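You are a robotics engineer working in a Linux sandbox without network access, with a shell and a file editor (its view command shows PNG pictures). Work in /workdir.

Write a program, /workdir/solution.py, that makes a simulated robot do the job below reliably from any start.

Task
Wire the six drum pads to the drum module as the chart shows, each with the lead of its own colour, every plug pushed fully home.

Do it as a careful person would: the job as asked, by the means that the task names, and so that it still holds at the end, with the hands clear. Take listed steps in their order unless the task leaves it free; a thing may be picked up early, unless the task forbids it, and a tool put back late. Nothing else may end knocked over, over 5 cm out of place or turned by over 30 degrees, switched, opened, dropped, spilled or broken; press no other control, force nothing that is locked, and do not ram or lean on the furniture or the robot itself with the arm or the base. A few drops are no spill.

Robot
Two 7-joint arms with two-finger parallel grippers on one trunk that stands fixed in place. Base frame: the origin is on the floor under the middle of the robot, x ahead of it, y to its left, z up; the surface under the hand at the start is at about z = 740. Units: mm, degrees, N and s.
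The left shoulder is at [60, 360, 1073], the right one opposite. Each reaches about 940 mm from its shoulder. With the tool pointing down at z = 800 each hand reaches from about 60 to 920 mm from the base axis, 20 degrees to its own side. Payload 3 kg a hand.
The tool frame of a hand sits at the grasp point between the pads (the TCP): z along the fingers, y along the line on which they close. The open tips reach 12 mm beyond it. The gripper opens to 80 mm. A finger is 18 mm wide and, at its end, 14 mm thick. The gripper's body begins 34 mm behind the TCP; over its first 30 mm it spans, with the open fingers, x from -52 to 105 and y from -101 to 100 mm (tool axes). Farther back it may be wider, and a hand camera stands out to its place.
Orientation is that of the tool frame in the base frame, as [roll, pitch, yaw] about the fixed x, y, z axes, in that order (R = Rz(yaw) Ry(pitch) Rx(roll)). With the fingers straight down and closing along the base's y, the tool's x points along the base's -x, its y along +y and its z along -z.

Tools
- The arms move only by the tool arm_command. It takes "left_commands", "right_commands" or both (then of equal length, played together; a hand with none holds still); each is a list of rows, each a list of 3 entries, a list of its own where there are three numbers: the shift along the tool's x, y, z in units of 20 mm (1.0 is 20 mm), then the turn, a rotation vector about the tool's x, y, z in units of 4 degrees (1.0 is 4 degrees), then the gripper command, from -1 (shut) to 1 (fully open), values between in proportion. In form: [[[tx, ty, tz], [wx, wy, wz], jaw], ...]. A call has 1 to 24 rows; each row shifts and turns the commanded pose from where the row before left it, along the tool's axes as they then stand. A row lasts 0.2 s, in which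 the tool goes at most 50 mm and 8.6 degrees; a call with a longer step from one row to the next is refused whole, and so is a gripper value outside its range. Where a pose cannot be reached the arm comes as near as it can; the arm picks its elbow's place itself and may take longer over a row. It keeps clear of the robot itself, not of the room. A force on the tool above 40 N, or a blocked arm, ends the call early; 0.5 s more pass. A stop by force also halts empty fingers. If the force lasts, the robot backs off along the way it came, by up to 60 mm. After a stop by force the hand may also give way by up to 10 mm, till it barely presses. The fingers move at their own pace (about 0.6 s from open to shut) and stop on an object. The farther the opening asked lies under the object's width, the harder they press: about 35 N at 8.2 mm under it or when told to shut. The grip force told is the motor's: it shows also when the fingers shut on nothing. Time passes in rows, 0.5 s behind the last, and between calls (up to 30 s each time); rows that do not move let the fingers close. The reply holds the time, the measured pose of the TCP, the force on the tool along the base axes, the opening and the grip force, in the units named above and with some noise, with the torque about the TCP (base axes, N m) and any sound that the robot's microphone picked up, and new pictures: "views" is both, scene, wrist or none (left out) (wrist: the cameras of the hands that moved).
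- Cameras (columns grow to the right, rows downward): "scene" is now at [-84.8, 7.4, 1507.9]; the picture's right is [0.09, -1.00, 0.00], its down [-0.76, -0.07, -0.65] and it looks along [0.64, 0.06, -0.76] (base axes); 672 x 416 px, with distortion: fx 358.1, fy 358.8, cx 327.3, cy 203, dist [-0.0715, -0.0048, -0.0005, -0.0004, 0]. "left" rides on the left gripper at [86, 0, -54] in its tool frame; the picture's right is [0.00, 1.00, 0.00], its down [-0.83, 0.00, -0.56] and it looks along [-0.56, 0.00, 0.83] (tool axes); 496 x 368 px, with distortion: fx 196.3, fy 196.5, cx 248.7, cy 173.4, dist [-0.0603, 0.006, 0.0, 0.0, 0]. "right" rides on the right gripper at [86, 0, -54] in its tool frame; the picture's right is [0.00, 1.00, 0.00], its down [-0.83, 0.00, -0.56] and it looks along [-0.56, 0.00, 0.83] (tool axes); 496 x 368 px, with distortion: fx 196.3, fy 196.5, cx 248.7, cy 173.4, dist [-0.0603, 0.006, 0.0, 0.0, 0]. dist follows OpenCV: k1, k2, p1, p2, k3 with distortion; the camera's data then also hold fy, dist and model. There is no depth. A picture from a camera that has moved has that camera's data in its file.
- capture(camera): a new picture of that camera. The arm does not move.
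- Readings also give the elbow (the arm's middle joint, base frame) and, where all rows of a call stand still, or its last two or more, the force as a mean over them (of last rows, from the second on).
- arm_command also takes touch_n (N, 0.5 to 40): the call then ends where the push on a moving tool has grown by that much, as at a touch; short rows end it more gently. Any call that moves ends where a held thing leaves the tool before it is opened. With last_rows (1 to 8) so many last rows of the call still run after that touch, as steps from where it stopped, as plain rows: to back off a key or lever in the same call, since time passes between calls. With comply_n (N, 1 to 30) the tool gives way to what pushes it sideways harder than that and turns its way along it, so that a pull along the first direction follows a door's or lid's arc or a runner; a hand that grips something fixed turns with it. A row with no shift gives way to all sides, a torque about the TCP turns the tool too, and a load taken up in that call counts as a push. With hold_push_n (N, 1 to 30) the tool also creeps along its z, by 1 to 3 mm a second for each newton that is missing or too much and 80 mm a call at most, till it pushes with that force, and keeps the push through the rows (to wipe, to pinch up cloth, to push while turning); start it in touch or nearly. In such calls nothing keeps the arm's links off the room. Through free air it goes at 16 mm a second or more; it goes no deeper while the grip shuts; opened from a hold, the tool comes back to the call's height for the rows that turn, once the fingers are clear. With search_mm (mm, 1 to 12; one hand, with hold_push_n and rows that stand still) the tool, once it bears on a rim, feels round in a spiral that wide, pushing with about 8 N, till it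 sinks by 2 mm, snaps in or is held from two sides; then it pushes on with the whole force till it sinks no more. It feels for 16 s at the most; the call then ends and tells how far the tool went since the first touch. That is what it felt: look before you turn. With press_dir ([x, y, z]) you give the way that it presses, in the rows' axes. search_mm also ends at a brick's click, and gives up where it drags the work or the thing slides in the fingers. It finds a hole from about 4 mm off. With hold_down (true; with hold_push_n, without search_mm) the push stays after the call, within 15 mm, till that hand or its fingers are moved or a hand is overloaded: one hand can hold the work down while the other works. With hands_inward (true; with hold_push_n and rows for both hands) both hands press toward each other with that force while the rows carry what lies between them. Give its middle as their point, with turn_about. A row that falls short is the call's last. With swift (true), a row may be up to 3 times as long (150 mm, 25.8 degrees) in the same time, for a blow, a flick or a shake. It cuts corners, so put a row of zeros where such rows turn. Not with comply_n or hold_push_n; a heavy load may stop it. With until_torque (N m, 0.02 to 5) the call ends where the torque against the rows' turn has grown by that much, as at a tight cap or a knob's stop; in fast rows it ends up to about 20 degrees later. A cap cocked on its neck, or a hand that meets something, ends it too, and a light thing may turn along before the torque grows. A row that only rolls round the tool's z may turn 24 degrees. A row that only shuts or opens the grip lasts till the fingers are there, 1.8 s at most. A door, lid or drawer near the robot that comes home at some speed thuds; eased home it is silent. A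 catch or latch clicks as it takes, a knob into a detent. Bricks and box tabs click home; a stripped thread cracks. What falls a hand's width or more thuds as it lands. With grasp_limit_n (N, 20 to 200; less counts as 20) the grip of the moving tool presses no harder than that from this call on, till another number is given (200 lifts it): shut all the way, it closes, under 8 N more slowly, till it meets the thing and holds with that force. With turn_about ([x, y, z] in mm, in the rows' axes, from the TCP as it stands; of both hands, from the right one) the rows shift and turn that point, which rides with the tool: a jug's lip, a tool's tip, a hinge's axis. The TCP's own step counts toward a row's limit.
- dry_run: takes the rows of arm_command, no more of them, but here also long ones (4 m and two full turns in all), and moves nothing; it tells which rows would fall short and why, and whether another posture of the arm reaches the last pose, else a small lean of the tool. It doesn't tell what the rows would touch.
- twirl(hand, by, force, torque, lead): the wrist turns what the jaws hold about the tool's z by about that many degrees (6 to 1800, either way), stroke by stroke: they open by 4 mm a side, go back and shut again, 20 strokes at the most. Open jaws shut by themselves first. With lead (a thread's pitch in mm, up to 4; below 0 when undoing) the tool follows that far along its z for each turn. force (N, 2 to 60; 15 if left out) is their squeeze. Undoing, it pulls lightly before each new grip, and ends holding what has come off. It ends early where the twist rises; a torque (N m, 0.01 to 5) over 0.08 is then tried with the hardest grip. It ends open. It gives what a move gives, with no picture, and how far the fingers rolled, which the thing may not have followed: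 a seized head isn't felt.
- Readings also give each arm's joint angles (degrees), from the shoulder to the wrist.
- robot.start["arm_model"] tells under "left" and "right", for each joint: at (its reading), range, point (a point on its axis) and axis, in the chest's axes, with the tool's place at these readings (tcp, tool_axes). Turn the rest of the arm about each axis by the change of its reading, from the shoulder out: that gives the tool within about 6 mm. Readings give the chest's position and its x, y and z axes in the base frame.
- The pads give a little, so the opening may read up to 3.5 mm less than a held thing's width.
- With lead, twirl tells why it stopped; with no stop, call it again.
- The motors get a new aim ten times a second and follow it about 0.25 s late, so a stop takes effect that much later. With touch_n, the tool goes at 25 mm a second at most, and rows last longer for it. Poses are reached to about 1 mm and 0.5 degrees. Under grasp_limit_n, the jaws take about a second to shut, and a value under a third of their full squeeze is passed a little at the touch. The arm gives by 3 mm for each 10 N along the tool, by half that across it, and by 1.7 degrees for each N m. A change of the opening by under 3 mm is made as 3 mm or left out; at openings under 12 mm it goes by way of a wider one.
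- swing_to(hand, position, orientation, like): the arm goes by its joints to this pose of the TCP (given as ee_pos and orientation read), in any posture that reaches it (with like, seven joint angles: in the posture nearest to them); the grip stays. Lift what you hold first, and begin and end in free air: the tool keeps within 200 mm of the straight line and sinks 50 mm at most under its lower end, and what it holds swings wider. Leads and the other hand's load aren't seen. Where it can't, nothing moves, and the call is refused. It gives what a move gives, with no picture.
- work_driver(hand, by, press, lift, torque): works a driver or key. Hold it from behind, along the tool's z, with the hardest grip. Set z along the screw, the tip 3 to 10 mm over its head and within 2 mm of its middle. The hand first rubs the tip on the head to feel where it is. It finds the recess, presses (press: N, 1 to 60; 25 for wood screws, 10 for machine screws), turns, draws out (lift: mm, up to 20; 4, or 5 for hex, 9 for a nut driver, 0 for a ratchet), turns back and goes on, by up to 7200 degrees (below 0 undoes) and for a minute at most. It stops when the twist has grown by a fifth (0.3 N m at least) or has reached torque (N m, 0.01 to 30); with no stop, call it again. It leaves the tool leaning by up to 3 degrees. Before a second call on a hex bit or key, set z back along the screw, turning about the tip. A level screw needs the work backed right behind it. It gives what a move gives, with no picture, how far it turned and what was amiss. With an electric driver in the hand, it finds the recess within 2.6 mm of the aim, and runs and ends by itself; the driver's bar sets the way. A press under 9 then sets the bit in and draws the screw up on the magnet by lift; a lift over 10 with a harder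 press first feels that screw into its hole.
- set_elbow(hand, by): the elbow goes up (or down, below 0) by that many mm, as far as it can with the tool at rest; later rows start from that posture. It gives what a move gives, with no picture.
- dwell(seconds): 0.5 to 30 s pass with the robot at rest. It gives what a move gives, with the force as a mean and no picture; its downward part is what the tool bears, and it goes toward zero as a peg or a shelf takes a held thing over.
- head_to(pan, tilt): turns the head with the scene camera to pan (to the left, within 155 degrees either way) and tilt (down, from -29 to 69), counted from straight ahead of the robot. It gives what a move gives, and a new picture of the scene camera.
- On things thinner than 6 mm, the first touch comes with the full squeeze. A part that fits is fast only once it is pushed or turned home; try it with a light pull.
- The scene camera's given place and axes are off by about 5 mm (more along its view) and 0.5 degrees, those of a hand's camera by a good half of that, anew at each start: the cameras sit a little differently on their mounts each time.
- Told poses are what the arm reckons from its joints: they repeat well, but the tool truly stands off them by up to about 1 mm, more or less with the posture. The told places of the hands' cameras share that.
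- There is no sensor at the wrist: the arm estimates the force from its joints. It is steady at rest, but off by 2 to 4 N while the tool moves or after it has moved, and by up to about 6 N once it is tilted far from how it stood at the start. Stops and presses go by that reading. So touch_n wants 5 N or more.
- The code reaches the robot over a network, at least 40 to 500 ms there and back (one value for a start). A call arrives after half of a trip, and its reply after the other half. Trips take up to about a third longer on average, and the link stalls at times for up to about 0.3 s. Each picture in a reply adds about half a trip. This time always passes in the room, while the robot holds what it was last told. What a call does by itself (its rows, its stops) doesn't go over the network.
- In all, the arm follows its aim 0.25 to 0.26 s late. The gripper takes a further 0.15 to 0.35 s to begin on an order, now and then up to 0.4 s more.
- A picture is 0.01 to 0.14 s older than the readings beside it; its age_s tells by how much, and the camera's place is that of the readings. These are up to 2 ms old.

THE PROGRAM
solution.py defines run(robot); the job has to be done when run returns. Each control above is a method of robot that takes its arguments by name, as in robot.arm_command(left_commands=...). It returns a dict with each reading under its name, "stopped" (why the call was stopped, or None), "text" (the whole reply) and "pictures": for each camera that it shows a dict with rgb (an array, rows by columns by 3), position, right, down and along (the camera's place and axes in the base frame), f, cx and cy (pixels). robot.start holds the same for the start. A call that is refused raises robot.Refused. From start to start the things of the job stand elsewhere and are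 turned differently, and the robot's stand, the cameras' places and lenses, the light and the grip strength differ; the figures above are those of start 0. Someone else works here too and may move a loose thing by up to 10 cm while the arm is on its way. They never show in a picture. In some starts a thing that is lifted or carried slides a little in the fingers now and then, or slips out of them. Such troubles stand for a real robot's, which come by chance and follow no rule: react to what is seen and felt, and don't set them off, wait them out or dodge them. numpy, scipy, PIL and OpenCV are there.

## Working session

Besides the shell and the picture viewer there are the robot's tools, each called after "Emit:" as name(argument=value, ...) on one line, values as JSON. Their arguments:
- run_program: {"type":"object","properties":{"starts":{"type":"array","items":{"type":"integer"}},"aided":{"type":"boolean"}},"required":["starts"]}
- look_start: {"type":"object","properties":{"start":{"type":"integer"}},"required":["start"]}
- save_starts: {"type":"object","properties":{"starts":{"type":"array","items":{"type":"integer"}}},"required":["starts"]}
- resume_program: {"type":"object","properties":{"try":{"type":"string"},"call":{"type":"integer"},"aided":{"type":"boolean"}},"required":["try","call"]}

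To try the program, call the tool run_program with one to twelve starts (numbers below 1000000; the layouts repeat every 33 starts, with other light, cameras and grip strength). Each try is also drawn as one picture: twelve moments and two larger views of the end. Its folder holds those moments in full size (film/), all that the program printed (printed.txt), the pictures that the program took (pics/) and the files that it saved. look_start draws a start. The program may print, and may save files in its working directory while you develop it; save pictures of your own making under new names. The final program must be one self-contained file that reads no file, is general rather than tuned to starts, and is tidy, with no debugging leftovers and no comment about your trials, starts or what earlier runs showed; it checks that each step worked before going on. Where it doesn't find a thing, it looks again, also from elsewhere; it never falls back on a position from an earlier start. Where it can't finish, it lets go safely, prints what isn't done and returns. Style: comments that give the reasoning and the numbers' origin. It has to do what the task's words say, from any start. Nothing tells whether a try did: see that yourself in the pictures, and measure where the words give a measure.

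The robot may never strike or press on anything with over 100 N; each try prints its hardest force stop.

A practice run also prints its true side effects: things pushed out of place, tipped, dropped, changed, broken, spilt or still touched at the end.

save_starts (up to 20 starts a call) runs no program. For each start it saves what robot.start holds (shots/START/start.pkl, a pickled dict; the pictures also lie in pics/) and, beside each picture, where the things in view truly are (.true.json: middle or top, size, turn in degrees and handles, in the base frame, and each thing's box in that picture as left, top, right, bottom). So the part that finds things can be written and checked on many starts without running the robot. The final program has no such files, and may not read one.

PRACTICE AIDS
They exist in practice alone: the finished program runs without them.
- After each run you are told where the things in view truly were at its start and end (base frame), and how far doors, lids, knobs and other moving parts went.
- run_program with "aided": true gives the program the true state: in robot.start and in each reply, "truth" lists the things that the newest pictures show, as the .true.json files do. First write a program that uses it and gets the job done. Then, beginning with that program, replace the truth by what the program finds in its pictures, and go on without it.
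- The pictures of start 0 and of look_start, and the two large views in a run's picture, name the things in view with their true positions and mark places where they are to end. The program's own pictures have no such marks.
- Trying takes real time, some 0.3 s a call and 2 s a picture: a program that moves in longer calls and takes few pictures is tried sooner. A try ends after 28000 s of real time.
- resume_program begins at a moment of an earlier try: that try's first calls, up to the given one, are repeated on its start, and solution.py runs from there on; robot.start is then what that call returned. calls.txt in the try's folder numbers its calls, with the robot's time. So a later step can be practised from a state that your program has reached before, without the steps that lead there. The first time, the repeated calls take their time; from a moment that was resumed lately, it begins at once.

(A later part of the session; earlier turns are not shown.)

```bash
cd /workdir && ls && wc -l src/*.py && cat src/g_job.py
```

```text
build.sh
cal11.pkl
cam.py
closes.pkl
dev.py
ed.py
ex1.py
ex2.py
ex3.py
ex4.py
ex5.py
ex6.py
exA.py
exB.py
exC.py
jt.py
kin.py
lib0.py
looks.py
mk.sh
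pics
rack0.py
racks.pkl
rep.sh
runs
sh.py
sheet.py
shots
shr.py
solution.py
src
src_v1
src_v3
st.py
start0
t1.py
t10.py
t12.py
t13.py
t14.py
t15.py
t2.py
t3.py
t4.py
t5.py
t6.py
t7.py
t8.py
t8b.py
t8c.py
t9.py
v
  109 src/a_head.py
  106 src/b_scene.py
   63 src/c_rings.py
  163 src/d_plugs.py
  148 src/e_arm.py
   88 src/f_grips.py
  522 src/g_job.py
   25 src/z_dev.py
 1224 total


# ---------------------------------------------------------------- the job

TRAVEL = 105.0          # TCP height over the table at which fingers and plug pass over the pads
TABLE_DEPTH = 300.0     # from the rack's face to the table's front edge
PIN = TIP - SHOULDER
SURE, FAINT = 0.3, 0.12     # likenesses: of a plug in plain view, and of one half hidden by a cable
TRIES = 12              # for each socket
PUSH = 20.0             # a plug snaps home at about 15 N and slides in the fingers at about 26 N


class Job:
    def __init__(self, robot):
        self.robot = robot
        self.arms = [Arm(robot, 'left'), Arm(robot, 'right')]
        self.busy = None        # the arm that is over the table
        self.rack = None
        self.wanted = {}        # socket place: colour
        self.started = set()    # sockets with a plug in them, home or not
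        self.seated = set()
        self.loose = {}         # colour: its plugs on the table, as last seen
        self.tried = {place: [] for place in SOCKET_PLACES}     # what was tried for each socket
        self.tries = dict.fromkeys(SOCKET_PLACES, 0)

    # ---- getting to know the place

    def park(self, arm):
        """Out to the arm's own side, clear of the other arm and of the head camera's view."""
        arm.rise(TRAVEL)
        arm.swing(np.array([420, arm.sign * 520, TABLE + 310]), 0)

    def use(self, arm):
        if self.busy not in (None, arm):
            self.park(self.busy)
        self.busy = arm
        if arm.rack is None:
            self.calibrate(arm)

    def read_scene(self):
        """Finds rack, pads and chart. Two pictures from different angles have to agree."""
        for arm in self.arms:
            self.park(arm)
        readings = []
        for pan, tilt in ((0, 46), (8, 38), (-8, 40), (20, 48), (-20, 48), (0, 30), (0, 58), (35, 42), (-35, 42)):
            view = View(self.robot.head_to(pan=pan, tilt=tilt)['pictures']['scene'])
            pads = find_pads(view)
            inputs = pads and read_chart(view, pads[0])
            if inputs:
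                wanted = dict(zip(SOCKET_PLACES, pads[1] + inputs))
                if wanted in readings:
                    self.rack, self.wanted = pads[0], wanted
                    return
                readings.append(wanted)
        raise Setback('the pads and the chart could not be made out')

    def calibrate(self, arm):
        """Fits the rack and the arm's camera mount to the socket rings."""
        rack, sightings, s = self.rack, [], arm.sign
        for before, along, height, yaw, lean in ((75, 130, 130, 0, 12), (45, 260, 105, 0, 12), (55, 70, 105, -40, 12),
                                                 (45, 30, 105, 35, 12), (115, 130, 220, 0, -20)):
            arm.move(rack.point(before, s * along, height), rack.yaw + s * yaw, lean)
            view = arm.look()
            rings = find_rings(view, rack, 8 if sightings else 25)
            if len(rings) >= 3:
                sightings.append((view, rings))
                rack, arm.mount, miss = fit_rack(sightings, rack, arm.mount)
        if len(sightings) < 4 or miss > 0.8:
            raise Setback('the sockets could not be made out')
        arm.rack = rack
        say(arm.side, 'rack', arm.rack.origin, arm.rack.yaw, arm.mount, miss)

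    # ---- finding plugs

    def loose_plugs(self, top, rack, least=SURE):
        """The plugs on the table. Those in their sockets show at the table's level too, and
        so does their boot with the cable behind it, which is like a faint plug in reverse."""
        taken = [top.index(rack.point(before, place, SOCKET_HEIGHT))
                 for place in self.started for before in ((16, 50) if place in self.seated else (16, 26, 36, 50))]
        return [plug for plug in top.plugs(least)
                if rack.local(plug.middle)[0] < TABLE_DEPTH + 5
                and all(np.linalg.norm(top.index(plug.middle) - spot) > 14 for spot in taken)]

    def survey(self, arm, along=150):
        """The table from 300 mm above, some 650 mm of it, about this far to the arm's side."""
        along *= arm.sign
        arm.rise(TRAVEL)
        arm.swing(arm.rack.point(115, along, 220), -20)
        top = TopView(arm.look(), arm.rack, arm.rack.point(160, along, 0), 170, 360)
        plugs = self.loose_plugs(top, arm.rack)
        for colour in COLOURS:
            missing = sum(self.wanted[place] == colour for place in SOCKET_PLACES if place not in self.started)
            own = [plug for plug in plugs if plug.colour == colour][:missing]
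            if own or not missing or self.side_of(colour) == arm.sign:
                self.loose[colour] = own
        return top, plugs

    def search(self, arm, colour, count):
        """Looks for a missing plug from other places. Failing that, it offers one of the faint
        likenesses, another at each count. Returns the survey and the plugs in it."""
        for along in (330, -120, 0, 200):
            top, plugs = self.survey(arm, along)
            if self.loose[colour]:
                return top, plugs
        faint = [plug for plug in self.loose_plugs(top, arm.rack, FAINT) if plug.colour == colour]
        self.loose[colour] = faint[count % 3:][:1]
        return top, plugs

    def look_closely(self, arm, plug, yaw):
        """The plug again, from 160 mm above and nearly straight down."""
        place = plug.middle + 35 * unit(yaw)
        place[2] = TABLE + TRAVEL
        arm.rise(TRAVEL)
        arm.move(place, yaw, 0)
        top = TopView(arm.look(), arm.rack, plug.middle, 100, 100)
        plugs = self.loose_plugs(top, arm.rack, FAINT)
        for seen in plugs:
            if seen.colour == plug.colour and np.linalg.norm(seen.middle - plug.middle) < 15:
                return top, [other for other in plugs if other.score > SURE], seen
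        raise Setback(f'the {plug.colour} plug is no longer there')

    def look_at_sockets(self, arm, places):
        """The plugs in these neighbouring sockets, as {place: plug}, from nearly above."""
        rack, along = arm.rack, np.mean(places)
        arm.rise(TRAVEL)
        arm.move(rack.point(-5, along, TRAVEL + 10), rack.yaw, 0)
        top = TopView(arm.look(), rack, rack.point(60, along, 0), 90, int(np.ptp(places) / 2) + 70, SOCKET_HEIGHT - 1.5)
        found = {}
        for place in places:
            trials = [Plug(self.wanted[place], rack.point(0, place, SOCKET_HEIGHT - 1.5) - out * unit(heading), heading)
                      for out in np.arange(SHOULDER, TIP, 1.5) for heading in rack.yaw + np.array([0, -3, 3, -6, 6, -9, 9])]
            plug = top.refine(max(trials, key=top.likeness))
            say('socket', place, 'out %.1f side %.1f heading %.1f score %.2f' % (rack.local(plug.middle)[0] - SHOULDER, rack.local(plug.middle)[1] - place, plug.heading, plug.score))
            # Its axis has to meet the face at the hole, within the pin's length.
            before = rack.local(plug.middle)[0]
            if plug.score > 0.25 and before < TIP + 1 and abs(rack.local(plug.point(before))[1] - place) < 5:
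                found[place] = plug
        return found

    # ---- choosing

    def side_of(self, colour):
        """1 if this colour's pad is on the left, else -1."""
        return next(np.sign(place) for place in PAD_PLACES if self.wanted[place] == colour)

    def arm_for(self, place):
        """The arm on the side of the lead's pad, unless only the other reaches the socket."""
        own, other = self.arms[::int(self.side_of(self.wanted[place]))]
        return own if own.reaches(self.rack.point(SHOULDER, place, 0)) else other

    def harm(self, plug, place):
        """How badly this plug's cable, once in the socket, would lie over the other loose plugs.
        It comes 60 mm straight out and then curves to where it lay before. A plug buried close
        to the rack is the worst, as the hand can hardly get at it or its cable there."""
        side = self.side_of(plug.colour)
        before, along, _ = self.rack.local(plug.point(-110))
        joint = (max(before, 130), side * max(side * along, side * place + 50))
        strand = np.vstack([np.linspace((0, place), (60, place), 7), np.linspace((60, place), joint, 25)])
        spots = [self.rack.local(other.point(5))[:2] for plugs in self.loose.values() for other in plugs if other is not plug]
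        return sum(ramp(np.linalg.norm(strand - spot, axis=1).min(), 75, 40) * (8 if spot[0] < 115 else 2) for spot in spots)

    def delay(self, place):
        """The socket with the least delay has its turn. Pads go first, the outer ones before the
        inner, and then inputs from the middle outwards: so no plug is carried back over a lead
        that its own cable runs under, which would hook that lead."""
        colour = self.wanted[place]
        if place in self.started:
            return -9 + self.tries[place]
        outwards = self.side_of(colour) * place / 110
        return ((-outwards if place in PAD_PLACES else 1 + outwards) + max(self.tries[place] - 2, 0)
                + min((self.harm(plug, place) for plug in self.loose.get(colour, [])), default=0))

    def best_grip(self, arm, top, plugs, plug, failures):
        """The cheapest grip that fits, with its cost; styles that failed before cost more. A
        cable over barrel or pin would be carried along and pinched at the socket."""
        covered = plug.score < SURE or top.covering(plug, -SHOULDER, TIP) > 16
        others = [other for other in plugs if other is not plug and np.linalg.norm(other.middle - plug.middle) < 110]
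        best = (np.inf, None)
        for cost, grip in grips_for(plug):
            cost += 25 * covered + 4 * failures.count(grip.style) + 0.003 * abs(wrap(grip.yaw))
            if cost > best[0] or arm.wrist_yaw(grip.yaw, grip.place) is None or not arm.reaches(grip.place):
                continue
            cost += grip.obstacles(top, others)
            if cost < best[0] and grip.clears(arm.rack, self.started):
                best = (cost, grip)
        return best

    def free_spot(self, arm, top, plugs, plug):
        """Where to lay a plug for a better grip: near by, clear of the rack and of other leads."""
        rows, columns = np.mgrid[:top.cable.shape[0], :top.cable.shape[1]]
        points = top.corner + np.stack([rows, columns, 0 * rows], -1)
        before = arm.rack.local(points)[0]
        clutter = np.maximum(top.cable * (plug.height_at(points, 3.0) == 0), ~top.seen)
        for other in plugs:
            if np.linalg.norm(other.middle - plug.middle) > 15:
                clutter = clutter + 3 * (other.height_at(points, 2.0) > 0)
        # From 130 mm off the rack, the hand fits however the lead's spring may turn the plug.
        costs = (cv2.GaussianBlur(np.float32(clutter), (0, 0), 20) * 40 + np.linalg.norm(points - plug.middle, axis=-1) / 60
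                 + 100 * ((before < 130) | (before > TABLE_DEPTH - 80)))
        return points[np.unravel_index(costs.argmin(), costs.shape)]

    def cable_grip(self, arm, top, plugs, colour, point, heading):
        """A grip on the cable that runs off from this point, as near to it as there is room."""
        best = (np.inf, None)
        for count, (point, heading) in enumerate(top.follow(colour, point, heading, 220)):
            for askew in (0, 180, -35, 35, 145, -145):
                grip = Grip(Plug(colour, point, heading + askew), 0.0, 0.0, DEEP)
                if (arm.wrist_yaw(grip.yaw, grip.place) is not None and arm.reaches(grip.place)
                        and arm.rack.local(point)[0] < TABLE_DEPTH - 25 and grip.clears(arm.rack, self.started)):
                    cost = grip.obstacles(top, plugs) + abs(count - 4) / 3 + abs(wrap(grip.yaw)) / 90
                    best = min(best, (cost, grip), key=lambda choice: choice[0])
        return best[1]

    # ---- handling

    def close_on(self, arm, grip):
        """Comes down, feeling for the table or the plug, and shuts the fingers. Returns by how
        much the touch came early, or None if there was none."""
        yaw = arm.wrist_yaw(grip.yaw, grip.place)
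        arm.opening = grip.opening
        arm.move([*grip.place[:2], TABLE + TRAVEL - 15], yaw, grip.lean)
        arm.settle(grip.place + 18 * UP, yaw, grip.lean, pace=20)
        touched = arm.feel(-UP, arm.place[2] - grip.place[2], 0.0 if grip.tips == SHALLOW else 7.0)
        early = arm.place[2] - grip.place[2]
        say('touch', touched, 'early %.1f' % early, arm.force)
        # A finger may stand on a cable, or the plug may lie on one; anything higher is in the way.
        if early > 2 * CABLE_R + 1.5 or grip.kind == 'sides' and early + grip.tips > 6:
            raise Setback('the fingers came down on something')
        if touched:
            arm.slide(UP, [DEEP if grip.kind == 'sides' else 0.2])
        if grip.across and grip.kind == 'sides':
            arm.slide(grip.plug.point(0) - grip.plug.point(0, grip.across), [1.0])
        arm.jaws(0.0 if grip.kind == 'sides' else 20.0)
        say('gap', arm.gap)
        return early if touched else None

    def take(self, arm, grip):
        """Grips the plug. Returns the barrel's middle in the tool's axes."""
        early = self.close_on(arm, grip)
        # The pads give by about a millimetre.
        low, high = (12.0, 14.3) if grip.kind == 'sides' else (29.0, 32.5 if grip.plugs_in else 36.0)
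        if not low < arm.gap < high:
            raise Setback(f'the fingers closed to {arm.gap:.0f} mm, which is not the barrel')
        if early is not None and grip.tips == DEEP and abs(early + DEEP) < 2.2:
            arm.touches.append(arm.rack.origin[2] + early + DEEP)
        middle = arm.axes.T @ (np.array([*grip.plug.middle[:2], arm.table() + BARREL_R]) - arm.place)
        if early is not None and grip.kind == 'ends':
            # Whatever the plug lies on, it is where the finger ends felt it.
            middle += arm.axes[2] * (ENDS_DEPTH - middle[2]) / arm.axes[2, 2]
        middle[1] = 0.0
        return middle

    def carry(self, arm, place, yaw, lean):
        """Lifts the held plug gently and brings it over place."""
        gap = arm.gap
        stopped = arm.slide(UP, [4, 8]) or arm.rise(TRAVEL, pace=16)
        if not stopped:
            arm.move([*place[:2], arm.place[2]], yaw, lean, pace=25)
        if stopped or abs(arm.gap - gap) > 2.5:
            raise Setback(stopped or 'the plug slipped')

    def start_plug(self, arm, grip, middle, place):
        """Brings the held plug's tip into its socket. Returns how much higher than reckoned
        the hand had to be for that."""
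        rack = arm.rack
        yaw, lean = rack.yaw + grip.turned, grip.lean
        if grip.kind == 'ends':
            # A lean only rolls this plug; leaning back eases a wrist near its stop by 25 degrees.
            lean = -14.0 if arm.wrist_angle(yaw, rack.socket(place)) > 95 else 0.0
        at_face = rack.point(TIP, place, SOCKET_HEIGHT + arm.table() - rack.origin[2]) - tool_axes(yaw, lean) @ middle
        self.carry(arm, at_face - 14 * rack.inward, yaw, lean)
        # Under 12 N the round tip finds the hole from 3 mm off. If the plug has shifted in the
        # fingers, it is mostly by tipping, so the further tries go up and down first.
        for aside, up in ((0, 0), (0, 4), (0, -4), (4, 0), (-4, 0), (0, 8), (0, -8), (0, 12)):
            arm.settle(at_face - 6 * rack.inward + aside * rack.left + up * UP, yaw, lean, pace=14)
            if aside == up == 0: say('ready', arm.force, arm.joints, arm.look() and '')
            gap = arm.gap
            arm.slide(rack.inward, [1.5] * 14, touch_n=12)
            say('fed', arm.place - at_face, arm.force)
            if arm.gap < gap - 2.5:
                self.started.add(place)
                raise Setback('the plug slipped at the socket')
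            depth = (arm.place - at_face) @ rack.inward
            if depth > 5:
                self.started.add(place)
                return up
            arm.slide(-rack.inward, [(depth + 6) / 3] * 3)
        arm.slide(-rack.inward, [4] * 3)
        raise Setback('the plug did not find its socket')

    def work_home(self, arm, place, push, aim):
        """Pushes the held plug home. Two degrees of tilt wedge the pin, so it is rocked about
        the socket's mouth, from the tilt aim outwards. True at the snap."""
        rack = arm.rack
        idle, tilt, aims, first = arm.force[2], 0.0, [aim], aim
        arm.sounds = arm.sounds.replace('snap', '')
        for count in range(16):
            aim, start = aims.pop(0), arm.place
            steps = int(abs(aim - tilt)) + 1
            pivot = arm.axes.T @ (rack.point(-5, place, SOCKET_HEIGHT) - arm.place)
            stopped = arm.press(rack.inward, push, [arm.row(rotation=(0, (aim - tilt) / steps, 0))] * steps + [arm.row()] * 6,
                                turn_about=pivot.tolist())
            tilt, gained = aim, (arm.place - start) @ rack.inward
            say('  push', aim, np.array(rack.local(arm.place)) - (0, place, 0), arm.force, arm.gap, arm.sounds, stopped or '')
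            if 'snap' in arm.sounds:
                arm.press(rack.inward, push, [arm.row()] * 3)
                return True
            if gained > 2 or count == 0:
                # A wedged pin pushes the hand towards where it would go in straight.
                way = 1 if arm.force[2] > idle else -1
                aims = [tilt + way * step for step in (2, -2, 4, -4, 6, -6) if abs(tilt + way * step - first) < 9]
            if stopped or not aims or rack.local(arm.place)[0] < FINGER_HALF_WIDTH + 3:
                break
        arm.send([arm.row(rotation=(0, (first - tilt) / 4, 0))] * 4, turn_about=pivot.tolist())
        return 'snap' in arm.sounds

    def let_go(self, arm):
        """Leaves a plug in its socket: the fingers open no wider than its neighbours allow."""
        if arm.gap > 25:
            # The front finger needs room to open towards the rack.
            arm.slide(-arm.rack.inward, [0.5])
            arm.jaws(35.0)
        else:
            arm.jaws(23.0)
        arm.slide(UP, [3, 4, 6, 8, 12])
        arm.rise(TRAVEL)

    def finish(self, arm, place):
        """Takes a plug that hangs in its socket by its sides and pushes it home."""
        rack = arm.rack
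        plug = self.look_at_sockets(arm, [place]).get(place)
        if plug is None:
            self.started.discard(place)
            raise Setback('the plug did not stay in its socket')
        out = rack.local(plug.middle)[0] - SHOULDER
        # The pin has 0.6 mm of play in the hole, by which the plug droops.
        droop = min(np.degrees(0.6 / max(PIN - out, 1)), 7)
        lever = rack.local(plug.point(-4))[0] + (PIN - out) / 2
        where = plug.point(-4) + (1.5 + 5 - lever * np.radians(droop)) * UP
        arm.opening = 24.0
        arm.move([*where[:2], TABLE + TRAVEL - 15], plug.heading, droop / 2)
        arm.settle(where, plug.heading, droop / 2, pace=12)
        arm.jaws(0.0)
        say('regrip', arm.gap, arm.force)
        if not 12.0 < arm.gap < 15.0:
            if arm.gap < 5:
                self.started.discard(place)
            self.let_go(arm)
            raise Setback('the fingers missed the barrel')
        # Turned about the part of the pin that is in, the plug comes level and square.
        level = turn('z', rack.yaw - plug.heading) @ turn('y', droop)
        pivot = arm.axes.T @ (rack.point((out - PIN) / 2, place, SOCKET_HEIGHT) - arm.place)
        rotation = arm.axes.T @ Rotation.from_matrix(level).as_rotvec(degrees=True)
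        arm.send([arm.row(rotation=rotation / 4)] * 4 + [arm.row()] * 2, turn_about=pivot.tolist())
        self.push_home(arm, place, 0.0)

    def push_home(self, arm, place, tilt):
        """A plug that won't go home is drawn out again, to shed whatever is in its way."""
        push = PUSH + 4 * ('push' in self.tried[place])
        if 'snap' in arm.sounds or self.work_home(arm, place, push, tilt):
            self.let_go(arm)
            self.seated.add(place)
            say('SEATED', self.wanted[place], place)
            return
        self.tried[place].append('push')
        if arm.slide(-arm.rack.inward, [2] * 22):
            self.let_go(arm)
        else:
            self.started.discard(place)
        raise Setback('the plug did not snap home')

    def lay_down(self, arm, place):
        """Sets what is held on the table, at place or right here. The fingers open wide and
        leave slowly, as a springy lead can lodge the plug between them."""
        if place is not None:
            self.carry(arm, place, arm.yaw, arm.lean)
        arm.feel(-UP, arm.place[2] - TABLE - tips_below(arm.lean) - (0 if arm.gap < 25 else 10), 4)
        arm.slide(UP, [1.0])
        arm.jaws(arm.gap + 30)
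        arm.rise(TRAVEL, pace=15)

    def free_hand(self, arm):
        """After a setback: lays down what is held, opens, and goes up."""
        try:
            if arm.opening + 2.5 < arm.gap and arm.place[2] > TABLE + 32:
                before, along, _ = arm.rack.local(arm.place)
                self.lay_down(arm, arm.rack.point(np.clip(before, 130, TABLE_DEPTH - 80), along, 0))
        except Setback:
            pass
        if arm.opening + 2.5 < arm.gap:
            arm.jaws(arm.gap + 10)
        arm.rise(TRAVEL, pace=15)

    def pluck(self, arm, top, plugs, plug):
        """Draws a plug that can't be taken out by its cable, and lays it in the open. The pull
        ends at 8 N, far less than would draw the lead's other plug."""
        rack, boot = arm.rack, plug.point(BOOT_END)
        grip = self.cable_grip(arm, top, plugs, plug.colour, boot, plug.heading + 180)
        if grip is None:
            raise Setback(f'the {plug.colour} lead lies out of reach')
        way = grip.plug.middle - boot
        length = np.linalg.norm(way)
        way = way / length
        say('DRAG', np.round(rack.local(plug.middle)[:2]), round(plug.heading), 'at', round(length), round(grip.yaw))
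        self.close_on(arm, grip)
        if not CABLE_R < arm.gap < 4 * CABLE_R:
            raise Setback('the fingers missed the cable')

        def in_the_open(point):
            before, along, _ = rack.local(point)
            return rack.point(np.clip(before, 130, TABLE_DEPTH - 40), np.clip(along, -480, 480), 70)

        # Backwards by the plug's length and more, so that it slips from under what lies on it.
        arm.slide(UP, [5, 8])
        if arm.slide(in_the_open(grip.place + 90 * way) - arm.place, [1 / 24] * 24, touch_n=8):
            return self.lay_down(arm, None)
        self.lay_down(arm, in_the_open(self.free_spot(arm, top, plugs, plug) + (min(length, 80) - BOOT_END) * way))

    def over_the_edge(self, arm, top, colour, count):
        """A plug that hangs off the table shows only by its cable at the front edge."""
        edge = arm.rack.point(TABLE_DEPTH - 15, np.arange(-500, 501, 2), BARREL_R)
        tint = top.read(top.tint[colour], edge)
        crossings = edge[(tint > 0.4) & (tint == ndimage.maximum_filter(tint, 9))]
        if not len(crossings):
            raise Setback(f'no loose {colour} plug is in sight')
        return Plug(colour, crossings[count % len(crossings)] + BOOT_END * arm.rack.inward, arm.rack.yaw + 180)

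    def fetch(self, arm, place, wide, all_plugs):
        """Puts a loose plug into this socket, or else lays it more handily."""
        colour, rack, failures = self.wanted[place], arm.rack, self.tried[place]
        if not self.loose.get(colour):
            wide, all_plugs = self.search(arm, colour, failures.count('search'))
            failures.append('search')
        if not self.loose[colour]:
            return self.pluck(arm, wide, all_plugs, self.over_the_edge(arm, wide, colour, failures.count('search')))

        def turn_of(plug):
            """Nearest to the rack first, which leaves the other uncovered, unless that one is about to fall."""
            before = rack.local(plug.middle)[0]
            return min(self.best_grip(arm, wide, all_plugs, plug, failures)[0], 15) + before / 6 - 20 * (before > TABLE_DEPTH - 25)

        plug = min(self.loose[colour], key=turn_of)
        cost, grip = self.best_grip(arm, wide, all_plugs, plug, failures)
        say(colour, place, [(np.round(arm.rack.local(p.middle)[:2]), round(p.heading), round(p.score, 2)) for p in self.loose[colour]], '%.1f' % cost)
        top, plugs, plug = self.look_closely(arm, plug, arm.wrist_yaw(grip.yaw, grip.place) if grip else rack.yaw)
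        cost, grip = self.best_grip(arm, top, plugs, plug, failures)
        if cost > 14 + 5 * failures.count('pluck'):
            say('pluck', 'cost %.1f cover %.0f score %.2f' % (cost, top.covering(plug, -16, TIP), plug.score))
            failures[:] = [failure for failure in failures if not isinstance(failure, tuple)] + ['pluck']
            return self.pluck(arm, wide, all_plugs, plug)
        say('close', np.round(arm.rack.local(plug.middle)[:2], 1), round(plug.heading), round(plug.score, 2), grip.kind, 'turned', grip.turned, 'lean', grip.lean, 'tips %.1f' % grip.tips, grip.along, grip.across, 'cost %.1f' % cost)
        failures.append(grip.style)
        middle = self.take(arm, grip)
        if not grip.plugs_in:
            self.lay_down(arm, self.free_spot(arm, wide, all_plugs, plug))
            failures.pop()
            return
        higher = self.start_plug(arm, grip, middle, place)
        if grip.kind == 'sides':
            # A hand that had to go higher holds the plug tip down.
            self.push_home(arm, place, -np.degrees(higher / (TIP - grip.along)))
        else:
            self.let_go(arm)

    # ---- the whole

    def step(self, places):
        """One try at the socket whose turn it is. A change of arms has to be worth its while."""
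        place = min(places, key=lambda place: self.delay(place) - 2.1 * (self.arm_for(place) is self.busy))
        arm = self.arm_for(place)
        arm.sounds = ''
        try:
            self.use(arm)
            if place in self.started:
                return self.finish(arm, place)
            top, plugs = self.survey(arm)
            place = min((place for place in places if self.arm_for(place) is arm and place not in self.started), key=self.delay)
            say('turn', place, {p: round(float(self.delay(p)), 1) for p in places})
            self.fetch(arm, place, top, plugs)
        finally:
            self.tries[place] += 1

    def check(self):
        """Looks at every socket, and at a doubtful one again from straight above. What isn't
        home is struck off, to be done again. A plug that is home measures up to 2 mm out."""
        for places in sorted((PAD_PLACES[:3], INPUT_PLACES, PAD_PLACES[3:]), key=lambda places: self.busy.sign * -places[0]):
            arm = self.arms[places[0] < 0]
            self.use(arm)
            plugs = self.look_at_sockets(arm, places)
            for place in self.seated.intersection(places):
                for look in range(2):
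                    if place in plugs and arm.rack.local(plugs[place].middle)[0] < SHOULDER + 2.8:
                        break
                    if look:
                        say('CHECK FAILED', place)
                        self.seated.discard(place)
                    else:
                        plugs.pop(place, None)
                        plugs.update(self.look_at_sockets(arm, [place]))

    def open_sockets(self):
        return [place for place in SOCKET_PLACES if place not in self.seated and self.tries[place] < TRIES]

    def do(self):
        self.read_scene()
        for _ in range(TRIES * len(SOCKET_PLACES) + 5):
            try:
                if not self.open_sockets():
                    self.check()
                if not self.open_sockets():
                    break
                self.step(self.open_sockets())
            except Setback as setback:
                say(f'SETBACK: {setback}')
                self.free_hand(self.busy)
        for arm in self.arms:
            self.park(arm)
        say('DONE', len(self.seated))


def run(robot):
    Job(robot).do()
```

```bash
cd /workdir && cat src/a_head.py src/e_arm.py src/f_grips.py
```

```text
"""Wires six drum pads to the drum module, each with the lead of its own colour.

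The head camera finds the row of pads and reads the chart. Each hand camera is then
calibrated on the socket rings. Plug by plug, a hand looks, takes the barrel from
above, checks how it sits in the fingers and feels it into its socket till it snaps.
Units are mm, degrees, N and s, in the base frame unless said otherwise.
"""
import cv2
import numpy as np
from scipy import ndimage
from scipy.optimize import least_squares, linear_sum_assignment
from scipy.spatial.transform import Rotation

# Sizes of the equipment, measured in close pictures and by touch.
TABLE = 740.0                   # as the task gives it; each hand refines it by touch
SOCKET_HEIGHT = 36.0            # socket axes above the table
RIM_HEIGHT, RIM_BACK = 72.0, 50.0   # a pad's coloured rim: above the table, behind the face
# Places along the front face, from the module's middle, positive to the left.
PAD_PLACES = (390.0, 280.0, 170.0, -170.0, -280.0, -390.0)
INPUT_PLACES = (90.0, 54.0, 18.0, -18.0, -54.0, -90.0)      # inputs 1 to 6
SOCKET_PLACES = PAD_PLACES + INPUT_PLACES
# A plug along its axis, from the barrel's middle: pin to +44, barrel +-16, boot to -26.
TIP, SHOULDER, BOOT_END = 44.0, 16.0, -26.0
BARREL_R, PIN_R, CABLE_R = 7.0, 3.2, 2.3
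COLOURS = ('red', 'white', 'green', 'yellow', 'blue', 'orange')
UP = np.array([0.0, 0.0, 1.0])


def unit(angle):
    """Level unit vector with this heading."""
    return np.array([np.cos(np.radians(angle)), np.sin(np.radians(angle)), 0.0])


def wrap(angle):
    return (angle + 180.0) % 360.0 - 180.0


def turn(axis, angle):
    return Rotation.from_euler(axis, angle, degrees=True).as_matrix()


class View:
    """One picture with its camera model. mount is the camera's error on its holder:
    a shift and a rotation vector, both in the camera's axes."""

    def __init__(self, picture, mount=None):
        self.rgb = picture['rgb']
        self.told_place = np.array(picture['position'], float)
        u, _, vt = np.linalg.svd(np.array([picture[k] for k in ('right', 'down', 'along')], float).T)
        self.told_axes = u @ vt
        self.focal = np.array([picture['f'], picture.get('fy', picture['f'])], float)
        self.middle = np.array([picture['cx'], picture['cy']], float)
        self.dist = np.array(picture.get('dist', np.zeros(5)), float)
        self.set_mount(np.zeros(6) if mount is None else mount)

    def set_mount(self, mount):
        self.place = self.told_place + self.told_axes @ mount[:3]
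        self.axes = self.told_axes @ Rotation.from_rotvec(mount[3:], degrees=True).as_matrix()

    def project(self, points):
        q = (np.asarray(points, float) - self.place) @ self.axes
        depth = np.maximum(q[..., 2], 1e-3)
        x, y = q[..., 0] / depth, q[..., 1] / depth
        # The lens polynomial folds back far outside the picture, so its radius is capped.
        r2 = np.minimum(x * x + y * y, 3.5)
        k1, k2, p1, p2, k3 = self.dist
        gain = 1 + r2 * (k1 + r2 * (k2 + r2 * k3))
        bent = np.stack([x * gain + 2 * p1 * x * y + p2 * (r2 + 2 * x * x),
                         y * gain + p1 * (r2 + 2 * y * y) + 2 * p2 * x * y], -1)
        return bent * self.focal + self.middle

    def inside(self, pixels, margin=2):
        rows, columns = self.rgb.shape[:2]
        u, v = pixels[..., 0], pixels[..., 1]
        return (u >= margin) & (u <= columns - 1 - margin) & (v >= margin) & (v <= rows - 1 - margin)

    def sample(self, points, image=None):
        """Colours at a 2-d array of points, and which of them lie in the picture."""
        pixels = np.clip(self.project(points), -1e4, 1e4).astype(np.float32)
        image = self.rgb if image is None else image
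        values = cv2.remap(image, pixels[..., 0], pixels[..., 1], cv2.INTER_LINEAR,
                           borderMode=cv2.BORDER_REPLICATE)
        return values.astype(np.float32), self.inside(pixels)


def lattice(origin, across, down, columns, rows):
    return (np.asarray(origin, float) + np.arange(columns)[None, :, None] * np.asarray(across, float)
            + np.arange(rows)[:, None, None] * np.asarray(down, float))


class Rack:
    """The row of pads and the module. Its origin is on the table under the middle of the
    common front face; 'inward' is the way a plug goes in."""

    def __init__(self, x, y, z, yaw):
        self.origin, self.yaw = np.array([x, y, z], float), float(yaw)
        self.inward, self.left = unit(yaw), unit(yaw + 90)

    def point(self, before, along, height):
        """The point so far before the face, along it and above the table."""
        before, along, height = (np.asarray(a, float)[..., None] for a in (before, along, height))
        return self.origin - before * self.inward + along * self.left + height * UP

    def local(self, points):
        d = np.asarray(points, float) - self.origin
        return -d @ self.inward, d @ self.left, d[..., 2]

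    def socket(self, place):
        return self.point(0.0, place, SOCKET_HEIGHT)


# ---------------------------------------------------------------- arms

class Setback(Exception):
    """A step didn't work out. The hand is freed and the plug is looked for anew."""


def tool_axes(yaw, lean):
    """Fingers down, closing across the heading yaw and leant so that they point ahead along
    it. The camera then sits behind the fingers and looks ahead."""
    return turn('z', yaw) @ turn('y', -lean) @ np.diag([-1.0, 1.0, -1.0])


class Arm:
    """One arm, with what it has learnt about its own camera and about the rack. Each arm
    keeps its own rack, as each reckons its place about a millimetre wrong in its own way."""

    def __init__(self, robot, side):
        self.robot, self.side, self.sign = robot, side, 1 if side == 'left' else -1
        model = robot.start['arm_model'][side]
        self.shoulder, self.wrist_range = np.array(model['point'][0]), model['range'][6]
        self.opening, self.yaw, self.sounds = 80.0, 0.0, ''
        self.rack, self.mount, self.touches = None, np.zeros(6), []
        self.read(robot.start)

    def read(self, reply):
        self.place = np.array(reply[self.side + '_ee_pos'], float)
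        self.axes = Rotation.from_euler('xyz', reply[self.side + '_orientation'], degrees=True).as_matrix()
        self.force = np.array(reply[self.side + '_wrist_force'], float)
        self.gap, self.joints = reply[self.side + '_finger_gap'], reply[self.side + '_joint angles']
        self.sounds += str(reply.get('heard') or '')
        # The yaw is kept unwrapped, so that the wrist always unwinds the way it came.
        self.yaw += wrap(np.degrees(np.arctan2(-self.axes[0, 1], self.axes[1, 1])) - self.yaw)
        self.lean = np.degrees(np.arctan2(self.axes[:, 2] @ unit(self.yaw), -self.axes[2, 2]))
        return reply.get('stopped')

    def wrist_angle(self, yaw, place):
        """With the fingers down, the last joint reads the yaw less the arm's own bearing."""
        return self.sign * (yaw - np.degrees(np.arctan2(place[1] - self.shoulder[1], place[0] - self.shoulder[0])))

    def wrist_yaw(self, yaw, place):
        """The winding of this yaw that the last joint can reach at place, or None."""
        low, high = self.wrist_range
        for wound in sorted(wrap(yaw) + np.array([-360, 0, 360]), key=abs):
            if low + 12 < self.wrist_angle(wound, place) < high - 12:
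                return float(wound)
        return None

    def reaches(self, place):
        """With the fingers down near the table, the arm ends about 805 mm from its shoulder."""
        return 200 < np.linalg.norm((place - self.shoulder)[:2]) < 790

    def table(self):
        """The table's height as this arm reckons it: by touch, and by the rings to begin with."""
        return float(np.median(self.touches[-5:] + [self.rack.origin[2]]))

    def row(self, shift=(0, 0, 0), rotation=(0, 0, 0)):
        return [[float(s) / 20 for s in shift], [float(r) / 4 for r in rotation], self.opening / 40 - 1]

    def send(self, rows, **options):
        """Plays the rows; returns why they were stopped, or None."""
        for first in range(0, len(rows), 24):
            stopped = self.read(self.robot.arm_command(**{self.side + '_commands': rows[first:first + 24]}, **options))
            if stopped:
                return stopped
        return None

    def is_at(self, place, yaw, lean, within):
        return np.linalg.norm(self.place - place) < within and max(abs(self.yaw - yaw), abs(self.lean - lean)) < within

    def move(self, place, yaw=None, lean=None, pace=45.0):
        """Goes straight to a pose in free air, by pace mm a row. A change of lean swings the
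        whole forearm, so it is made more slowly than one of yaw."""
        yaw, lean = self.yaw if yaw is None else yaw, self.lean if lean is None else lean
        way = np.asarray(place, float) - self.place
        count = int(max(np.linalg.norm(way) / pace, np.hypot(yaw - self.yaw, 2.5 * (lean - self.lean)) / 7.5)) + 1
        rows, axes = [], self.axes
        for part in np.arange(1, count + 1) / count:
            ahead = tool_axes(self.yaw + part * (yaw - self.yaw), self.lean + part * (lean - self.lean))
            rows.append(self.row(axes.T @ way / count, Rotation.from_matrix(axes.T @ ahead).as_rotvec(degrees=True)))
            axes = ahead
        self.yaw = yaw if abs(yaw - self.yaw) < 170 else (yaw + self.yaw) / 2
        stopped = self.send(rows + [self.row()])
        if not stopped and not self.is_at(place, yaw, lean, 3):
            stopped = self.send([self.row()] * 3)
        if stopped or not self.is_at(place, yaw, lean, 8):
            raise Setback(stopped or 'the arm fell short')

    def settle(self, place, yaw, lean, pace=45.0):
        """A move, repeated while more than the arm's own scatter is left over."""
        for _ in range(3):
            self.move(place, yaw, lean, pace)
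            if self.is_at(place, yaw, lean, 0.6):
                return

    def swing(self, place, lean):
        """To a pose high in free air, there with the elbow up and the wrist unwound: over many
        turns of the hand the elbow creeps aside, and the wrist's range goes with it."""
        try:
            self.move(place, 0, lean)
            if abs(self.joints[2]) < 15 and abs(self.joints[4]) < 35:
                return
        except Setback:
            self.rise(150)
        bearing = self.wrist_angle(0, place)
        self.yaw = 0.0
        try:
            stopped = self.read(self.robot.swing_to(
                hand=self.side, position=[float(p) for p in place], like=[bearing, 5, 0, 125, 0, 50 - lean, bearing],
                orientation=Rotation.from_matrix(tool_axes(0, lean)).as_euler('xyz', degrees=True).tolist()))
        except self.robot.Refused as refusal:
            stopped = self.send([self.row()]) or str(refusal)
        if stopped:
            raise Setback(stopped)
        say('swung', self.joints, self.place - place)

    def slide(self, way, steps, **options):
        """Steps along a direction from the pose last ordered, as is needed in contact."""
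        return self.send([self.row(self.axes.T @ way * step) for step in steps], **options)

    def feel(self, way, expected, beyond=7.0):
        """Goes along way till a touch that is expected so far off, the last part at 5 mm/s.
        It aims well beyond, as the arm gives 3 mm for 10 N. True at a touch."""
        fast = max(expected - 6, 0)
        count = int(np.ceil(fast / 4))
        steps = [fast / max(count, 1)] * count + [1.0] * int(np.ceil(expected - fast + beyond))
        return bool(self.slide(way, steps, touch_n=5.5))

    def press(self, way, push, rows, **options):
        return self.send(rows, hold_push_n=push, press_dir=(self.axes.T @ way).tolist(), **options)

    def rise(self, height, pace=30.0):
        """Straight up to this height over the table, unless already there."""
        lift = TABLE + height - self.place[2]
        if lift > 2:
            count = int(lift / pace) + 1
            return self.slide(UP, [lift / count] * count)
        return None

    def jaws(self, opening):
        self.opening = opening
        self.send([self.row()])

    def look(self):
        reply = self.robot.capture(camera=self.side)
        self.sounds += str(reply.get('heard') or '')
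        return View(reply['pictures'][self.side], self.mount)


# ---------------------------------------------------------------- ways to take a plug

FINGER_END, FINGER_HALF_WIDTH, FINGER_THICKNESS = 12.6, 9.0, 15.0
# The hand's underside in its own axes, as strips of (x from, x to, half of y, z). The task
# gives its outline; the steps in it were found by touch.
UNDERSIDE = np.array([(x, y, z)
                      for x0, x1, half, z in ((-14, 14, 101, -34), (-28, 65, 101, -39), (-52, -28, 101, -44), (65, 105, 50, -34))
                      for x in np.linspace(x0, x1, 5) for y in np.linspace(-half, half, 21)])
DEEP, SHALLOW = 0.6, 4.8        # finger ends just off the table, or just over a cable
# Finger ends that rest on pin and boot stand 3.7 mm over the plug's axis.
ENDS_DEPTH = FINGER_END + 3.7


def finger_points(opening, margin=0.0):
    """Points over both fingers' ends, in the tool's axes."""
    x, y = np.meshgrid(np.linspace(-FINGER_HALF_WIDTH - margin, FINGER_HALF_WIDTH + margin, 11),
                       opening / 2 + np.linspace(-margin, FINGER_THICKNESS + margin, 10))
    return np.vstack([np.stack([x.ravel(), side * y.ravel(), np.full(x.size, FINGER_END)], 1) for side in (1, -1)])


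def tips_below(lean):
    """How far the fingers' lowest edge lies under the TCP."""
    return FINGER_END * np.cos(np.radians(lean)) + FINGER_HALF_WIDTH * abs(np.sin(np.radians(lean)))


class Grip:
    """A pose of the hand at a plug, turned by so much against it. 'sides' takes the barrel
    between the pads, and can push it home. 'ends' takes it by its two end faces, above pin
    and boot: that fits close to the rack and over cables, but a finger is then in the way of
    all but the pin's first 9 mm. tips is the fingers' height over the table."""

    def __init__(self, plug, turned, lean, tips=None, along=0.0, across=0.0):
        self.plug, self.turned, self.lean, self.along, self.across = plug, turned, lean, along, across
        self.kind, self.opening = ('ends', 42.0) if turned else ('sides', 24.0)
        self.tips = tips or BARREL_R + ENDS_DEPTH * np.cos(np.radians(lean)) - tips_below(lean)
        self.yaw = plug.heading + turned
        self.axes = tool_axes(self.yaw, lean)
        # The fingers' middle line goes through the chosen point of the plug's axis.
        depth = (self.tips + tips_below(lean) - BARREL_R) / np.cos(np.radians(lean))
        self.place = plug.point(along, across) - depth * self.axes[:, 2]
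        self.style = (self.kind, self.tips == DEEP)
        # Held askew, a plug can only be laid down elsewhere.
        self.plugs_in = turned % 90 == 0

    def clears(self, rack, taken, margin=4.0):
        """Whether hand and fingers keep off the rack and the plugs in the taken sockets."""
        points = self.place + np.vstack([UNDERSIDE, finger_points(self.opening)]) @ self.axes.T
        before, along, height = rack.local(points)
        # The boxes are 60 mm high; a pad's head, 45 mm in radius, reaches 76 mm.
        tops = np.where((before < margin) & (np.abs(along) < PAD_PLACES[0] + 60), 60.0, -10.0)
        to_pad = np.hypot(before[:, None] + RIM_BACK, along[:, None] - PAD_PLACES).min(axis=1)
        tops[to_pad < 45 + margin] = 76.0
        for place in taken:
            over = (before < SHOULDER - BOOT_END + margin) & (np.abs(along - place) < BARREL_R + margin)
            tops[over] = np.maximum(tops[over], SOCKET_HEIGHT + BARREL_R)
        return bool((height > tops + 2).all())

    def obstacles(self, top, others):
        """A cost for what the fingers' ends would come down on, plugs or cables, and for a
        cable along the barrel, which the pads would take with it."""
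        ends = self.place + finger_points(self.opening, 1.0) @ self.axes.T
        on_plug = sum((other.height_at(ends, 1.0) > self.tips for other in others), np.zeros(len(ends)))
        ends[:, 2] = top.table + CABLE_R
        on_cable = top.read(top.cable, ends) * (self.plug.height_at(ends, 3.0) == 0)
        cost = 150 * on_plug.mean() + (100 if self.tips == DEEP else 25) * on_cable.mean()
        if self.kind == 'sides':
            flanks = patch((self.along - 10, self.along + 10), (9.5, 11.5))
            return cost + 30 * top.read(top.cable, self.plug.point(*flanks.T) - 3 * UP).mean()
        return cost + min(top.covering(self.plug, BOOT_END - 10, -SHOULDER), 20)


def grips_for(plug):
    """All grips worth trying, each with a cost for its own drawbacks. A lean lifts the hand's
    front over the rack, but brings the wrist near its stretched pose."""
    for lean in (0.0, 8.0, 16.0, 23.0):
        # 4 mm behind the barrel's middle, the fingers stay 11 mm off the rack with the plug home.
        for along in (-4.0, -7.0, 0.0):
            for across in (0.0, -2.5, 2.5):
                for tips in (DEEP, SHALLOW):
                    yield (lean / 6 + 5 * (tips != DEEP) + 0.15 * abs(along + 4) + 0.2 * abs(across),
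                           Grip(plug, 0.0, lean, tips, along, across))
        for turned in (90.0, -90.0):
            for askew in (0, -8, 8, -16, 16):
                for across in (0.0, -3.0, 3.0):
                    yield (2 + (lean / 12) ** 2 + 0.3 * abs(across) + (10 + (askew / 8) ** 2) * (askew != 0),
                           Grip(plug, turned + askew, lean, across=across))
```

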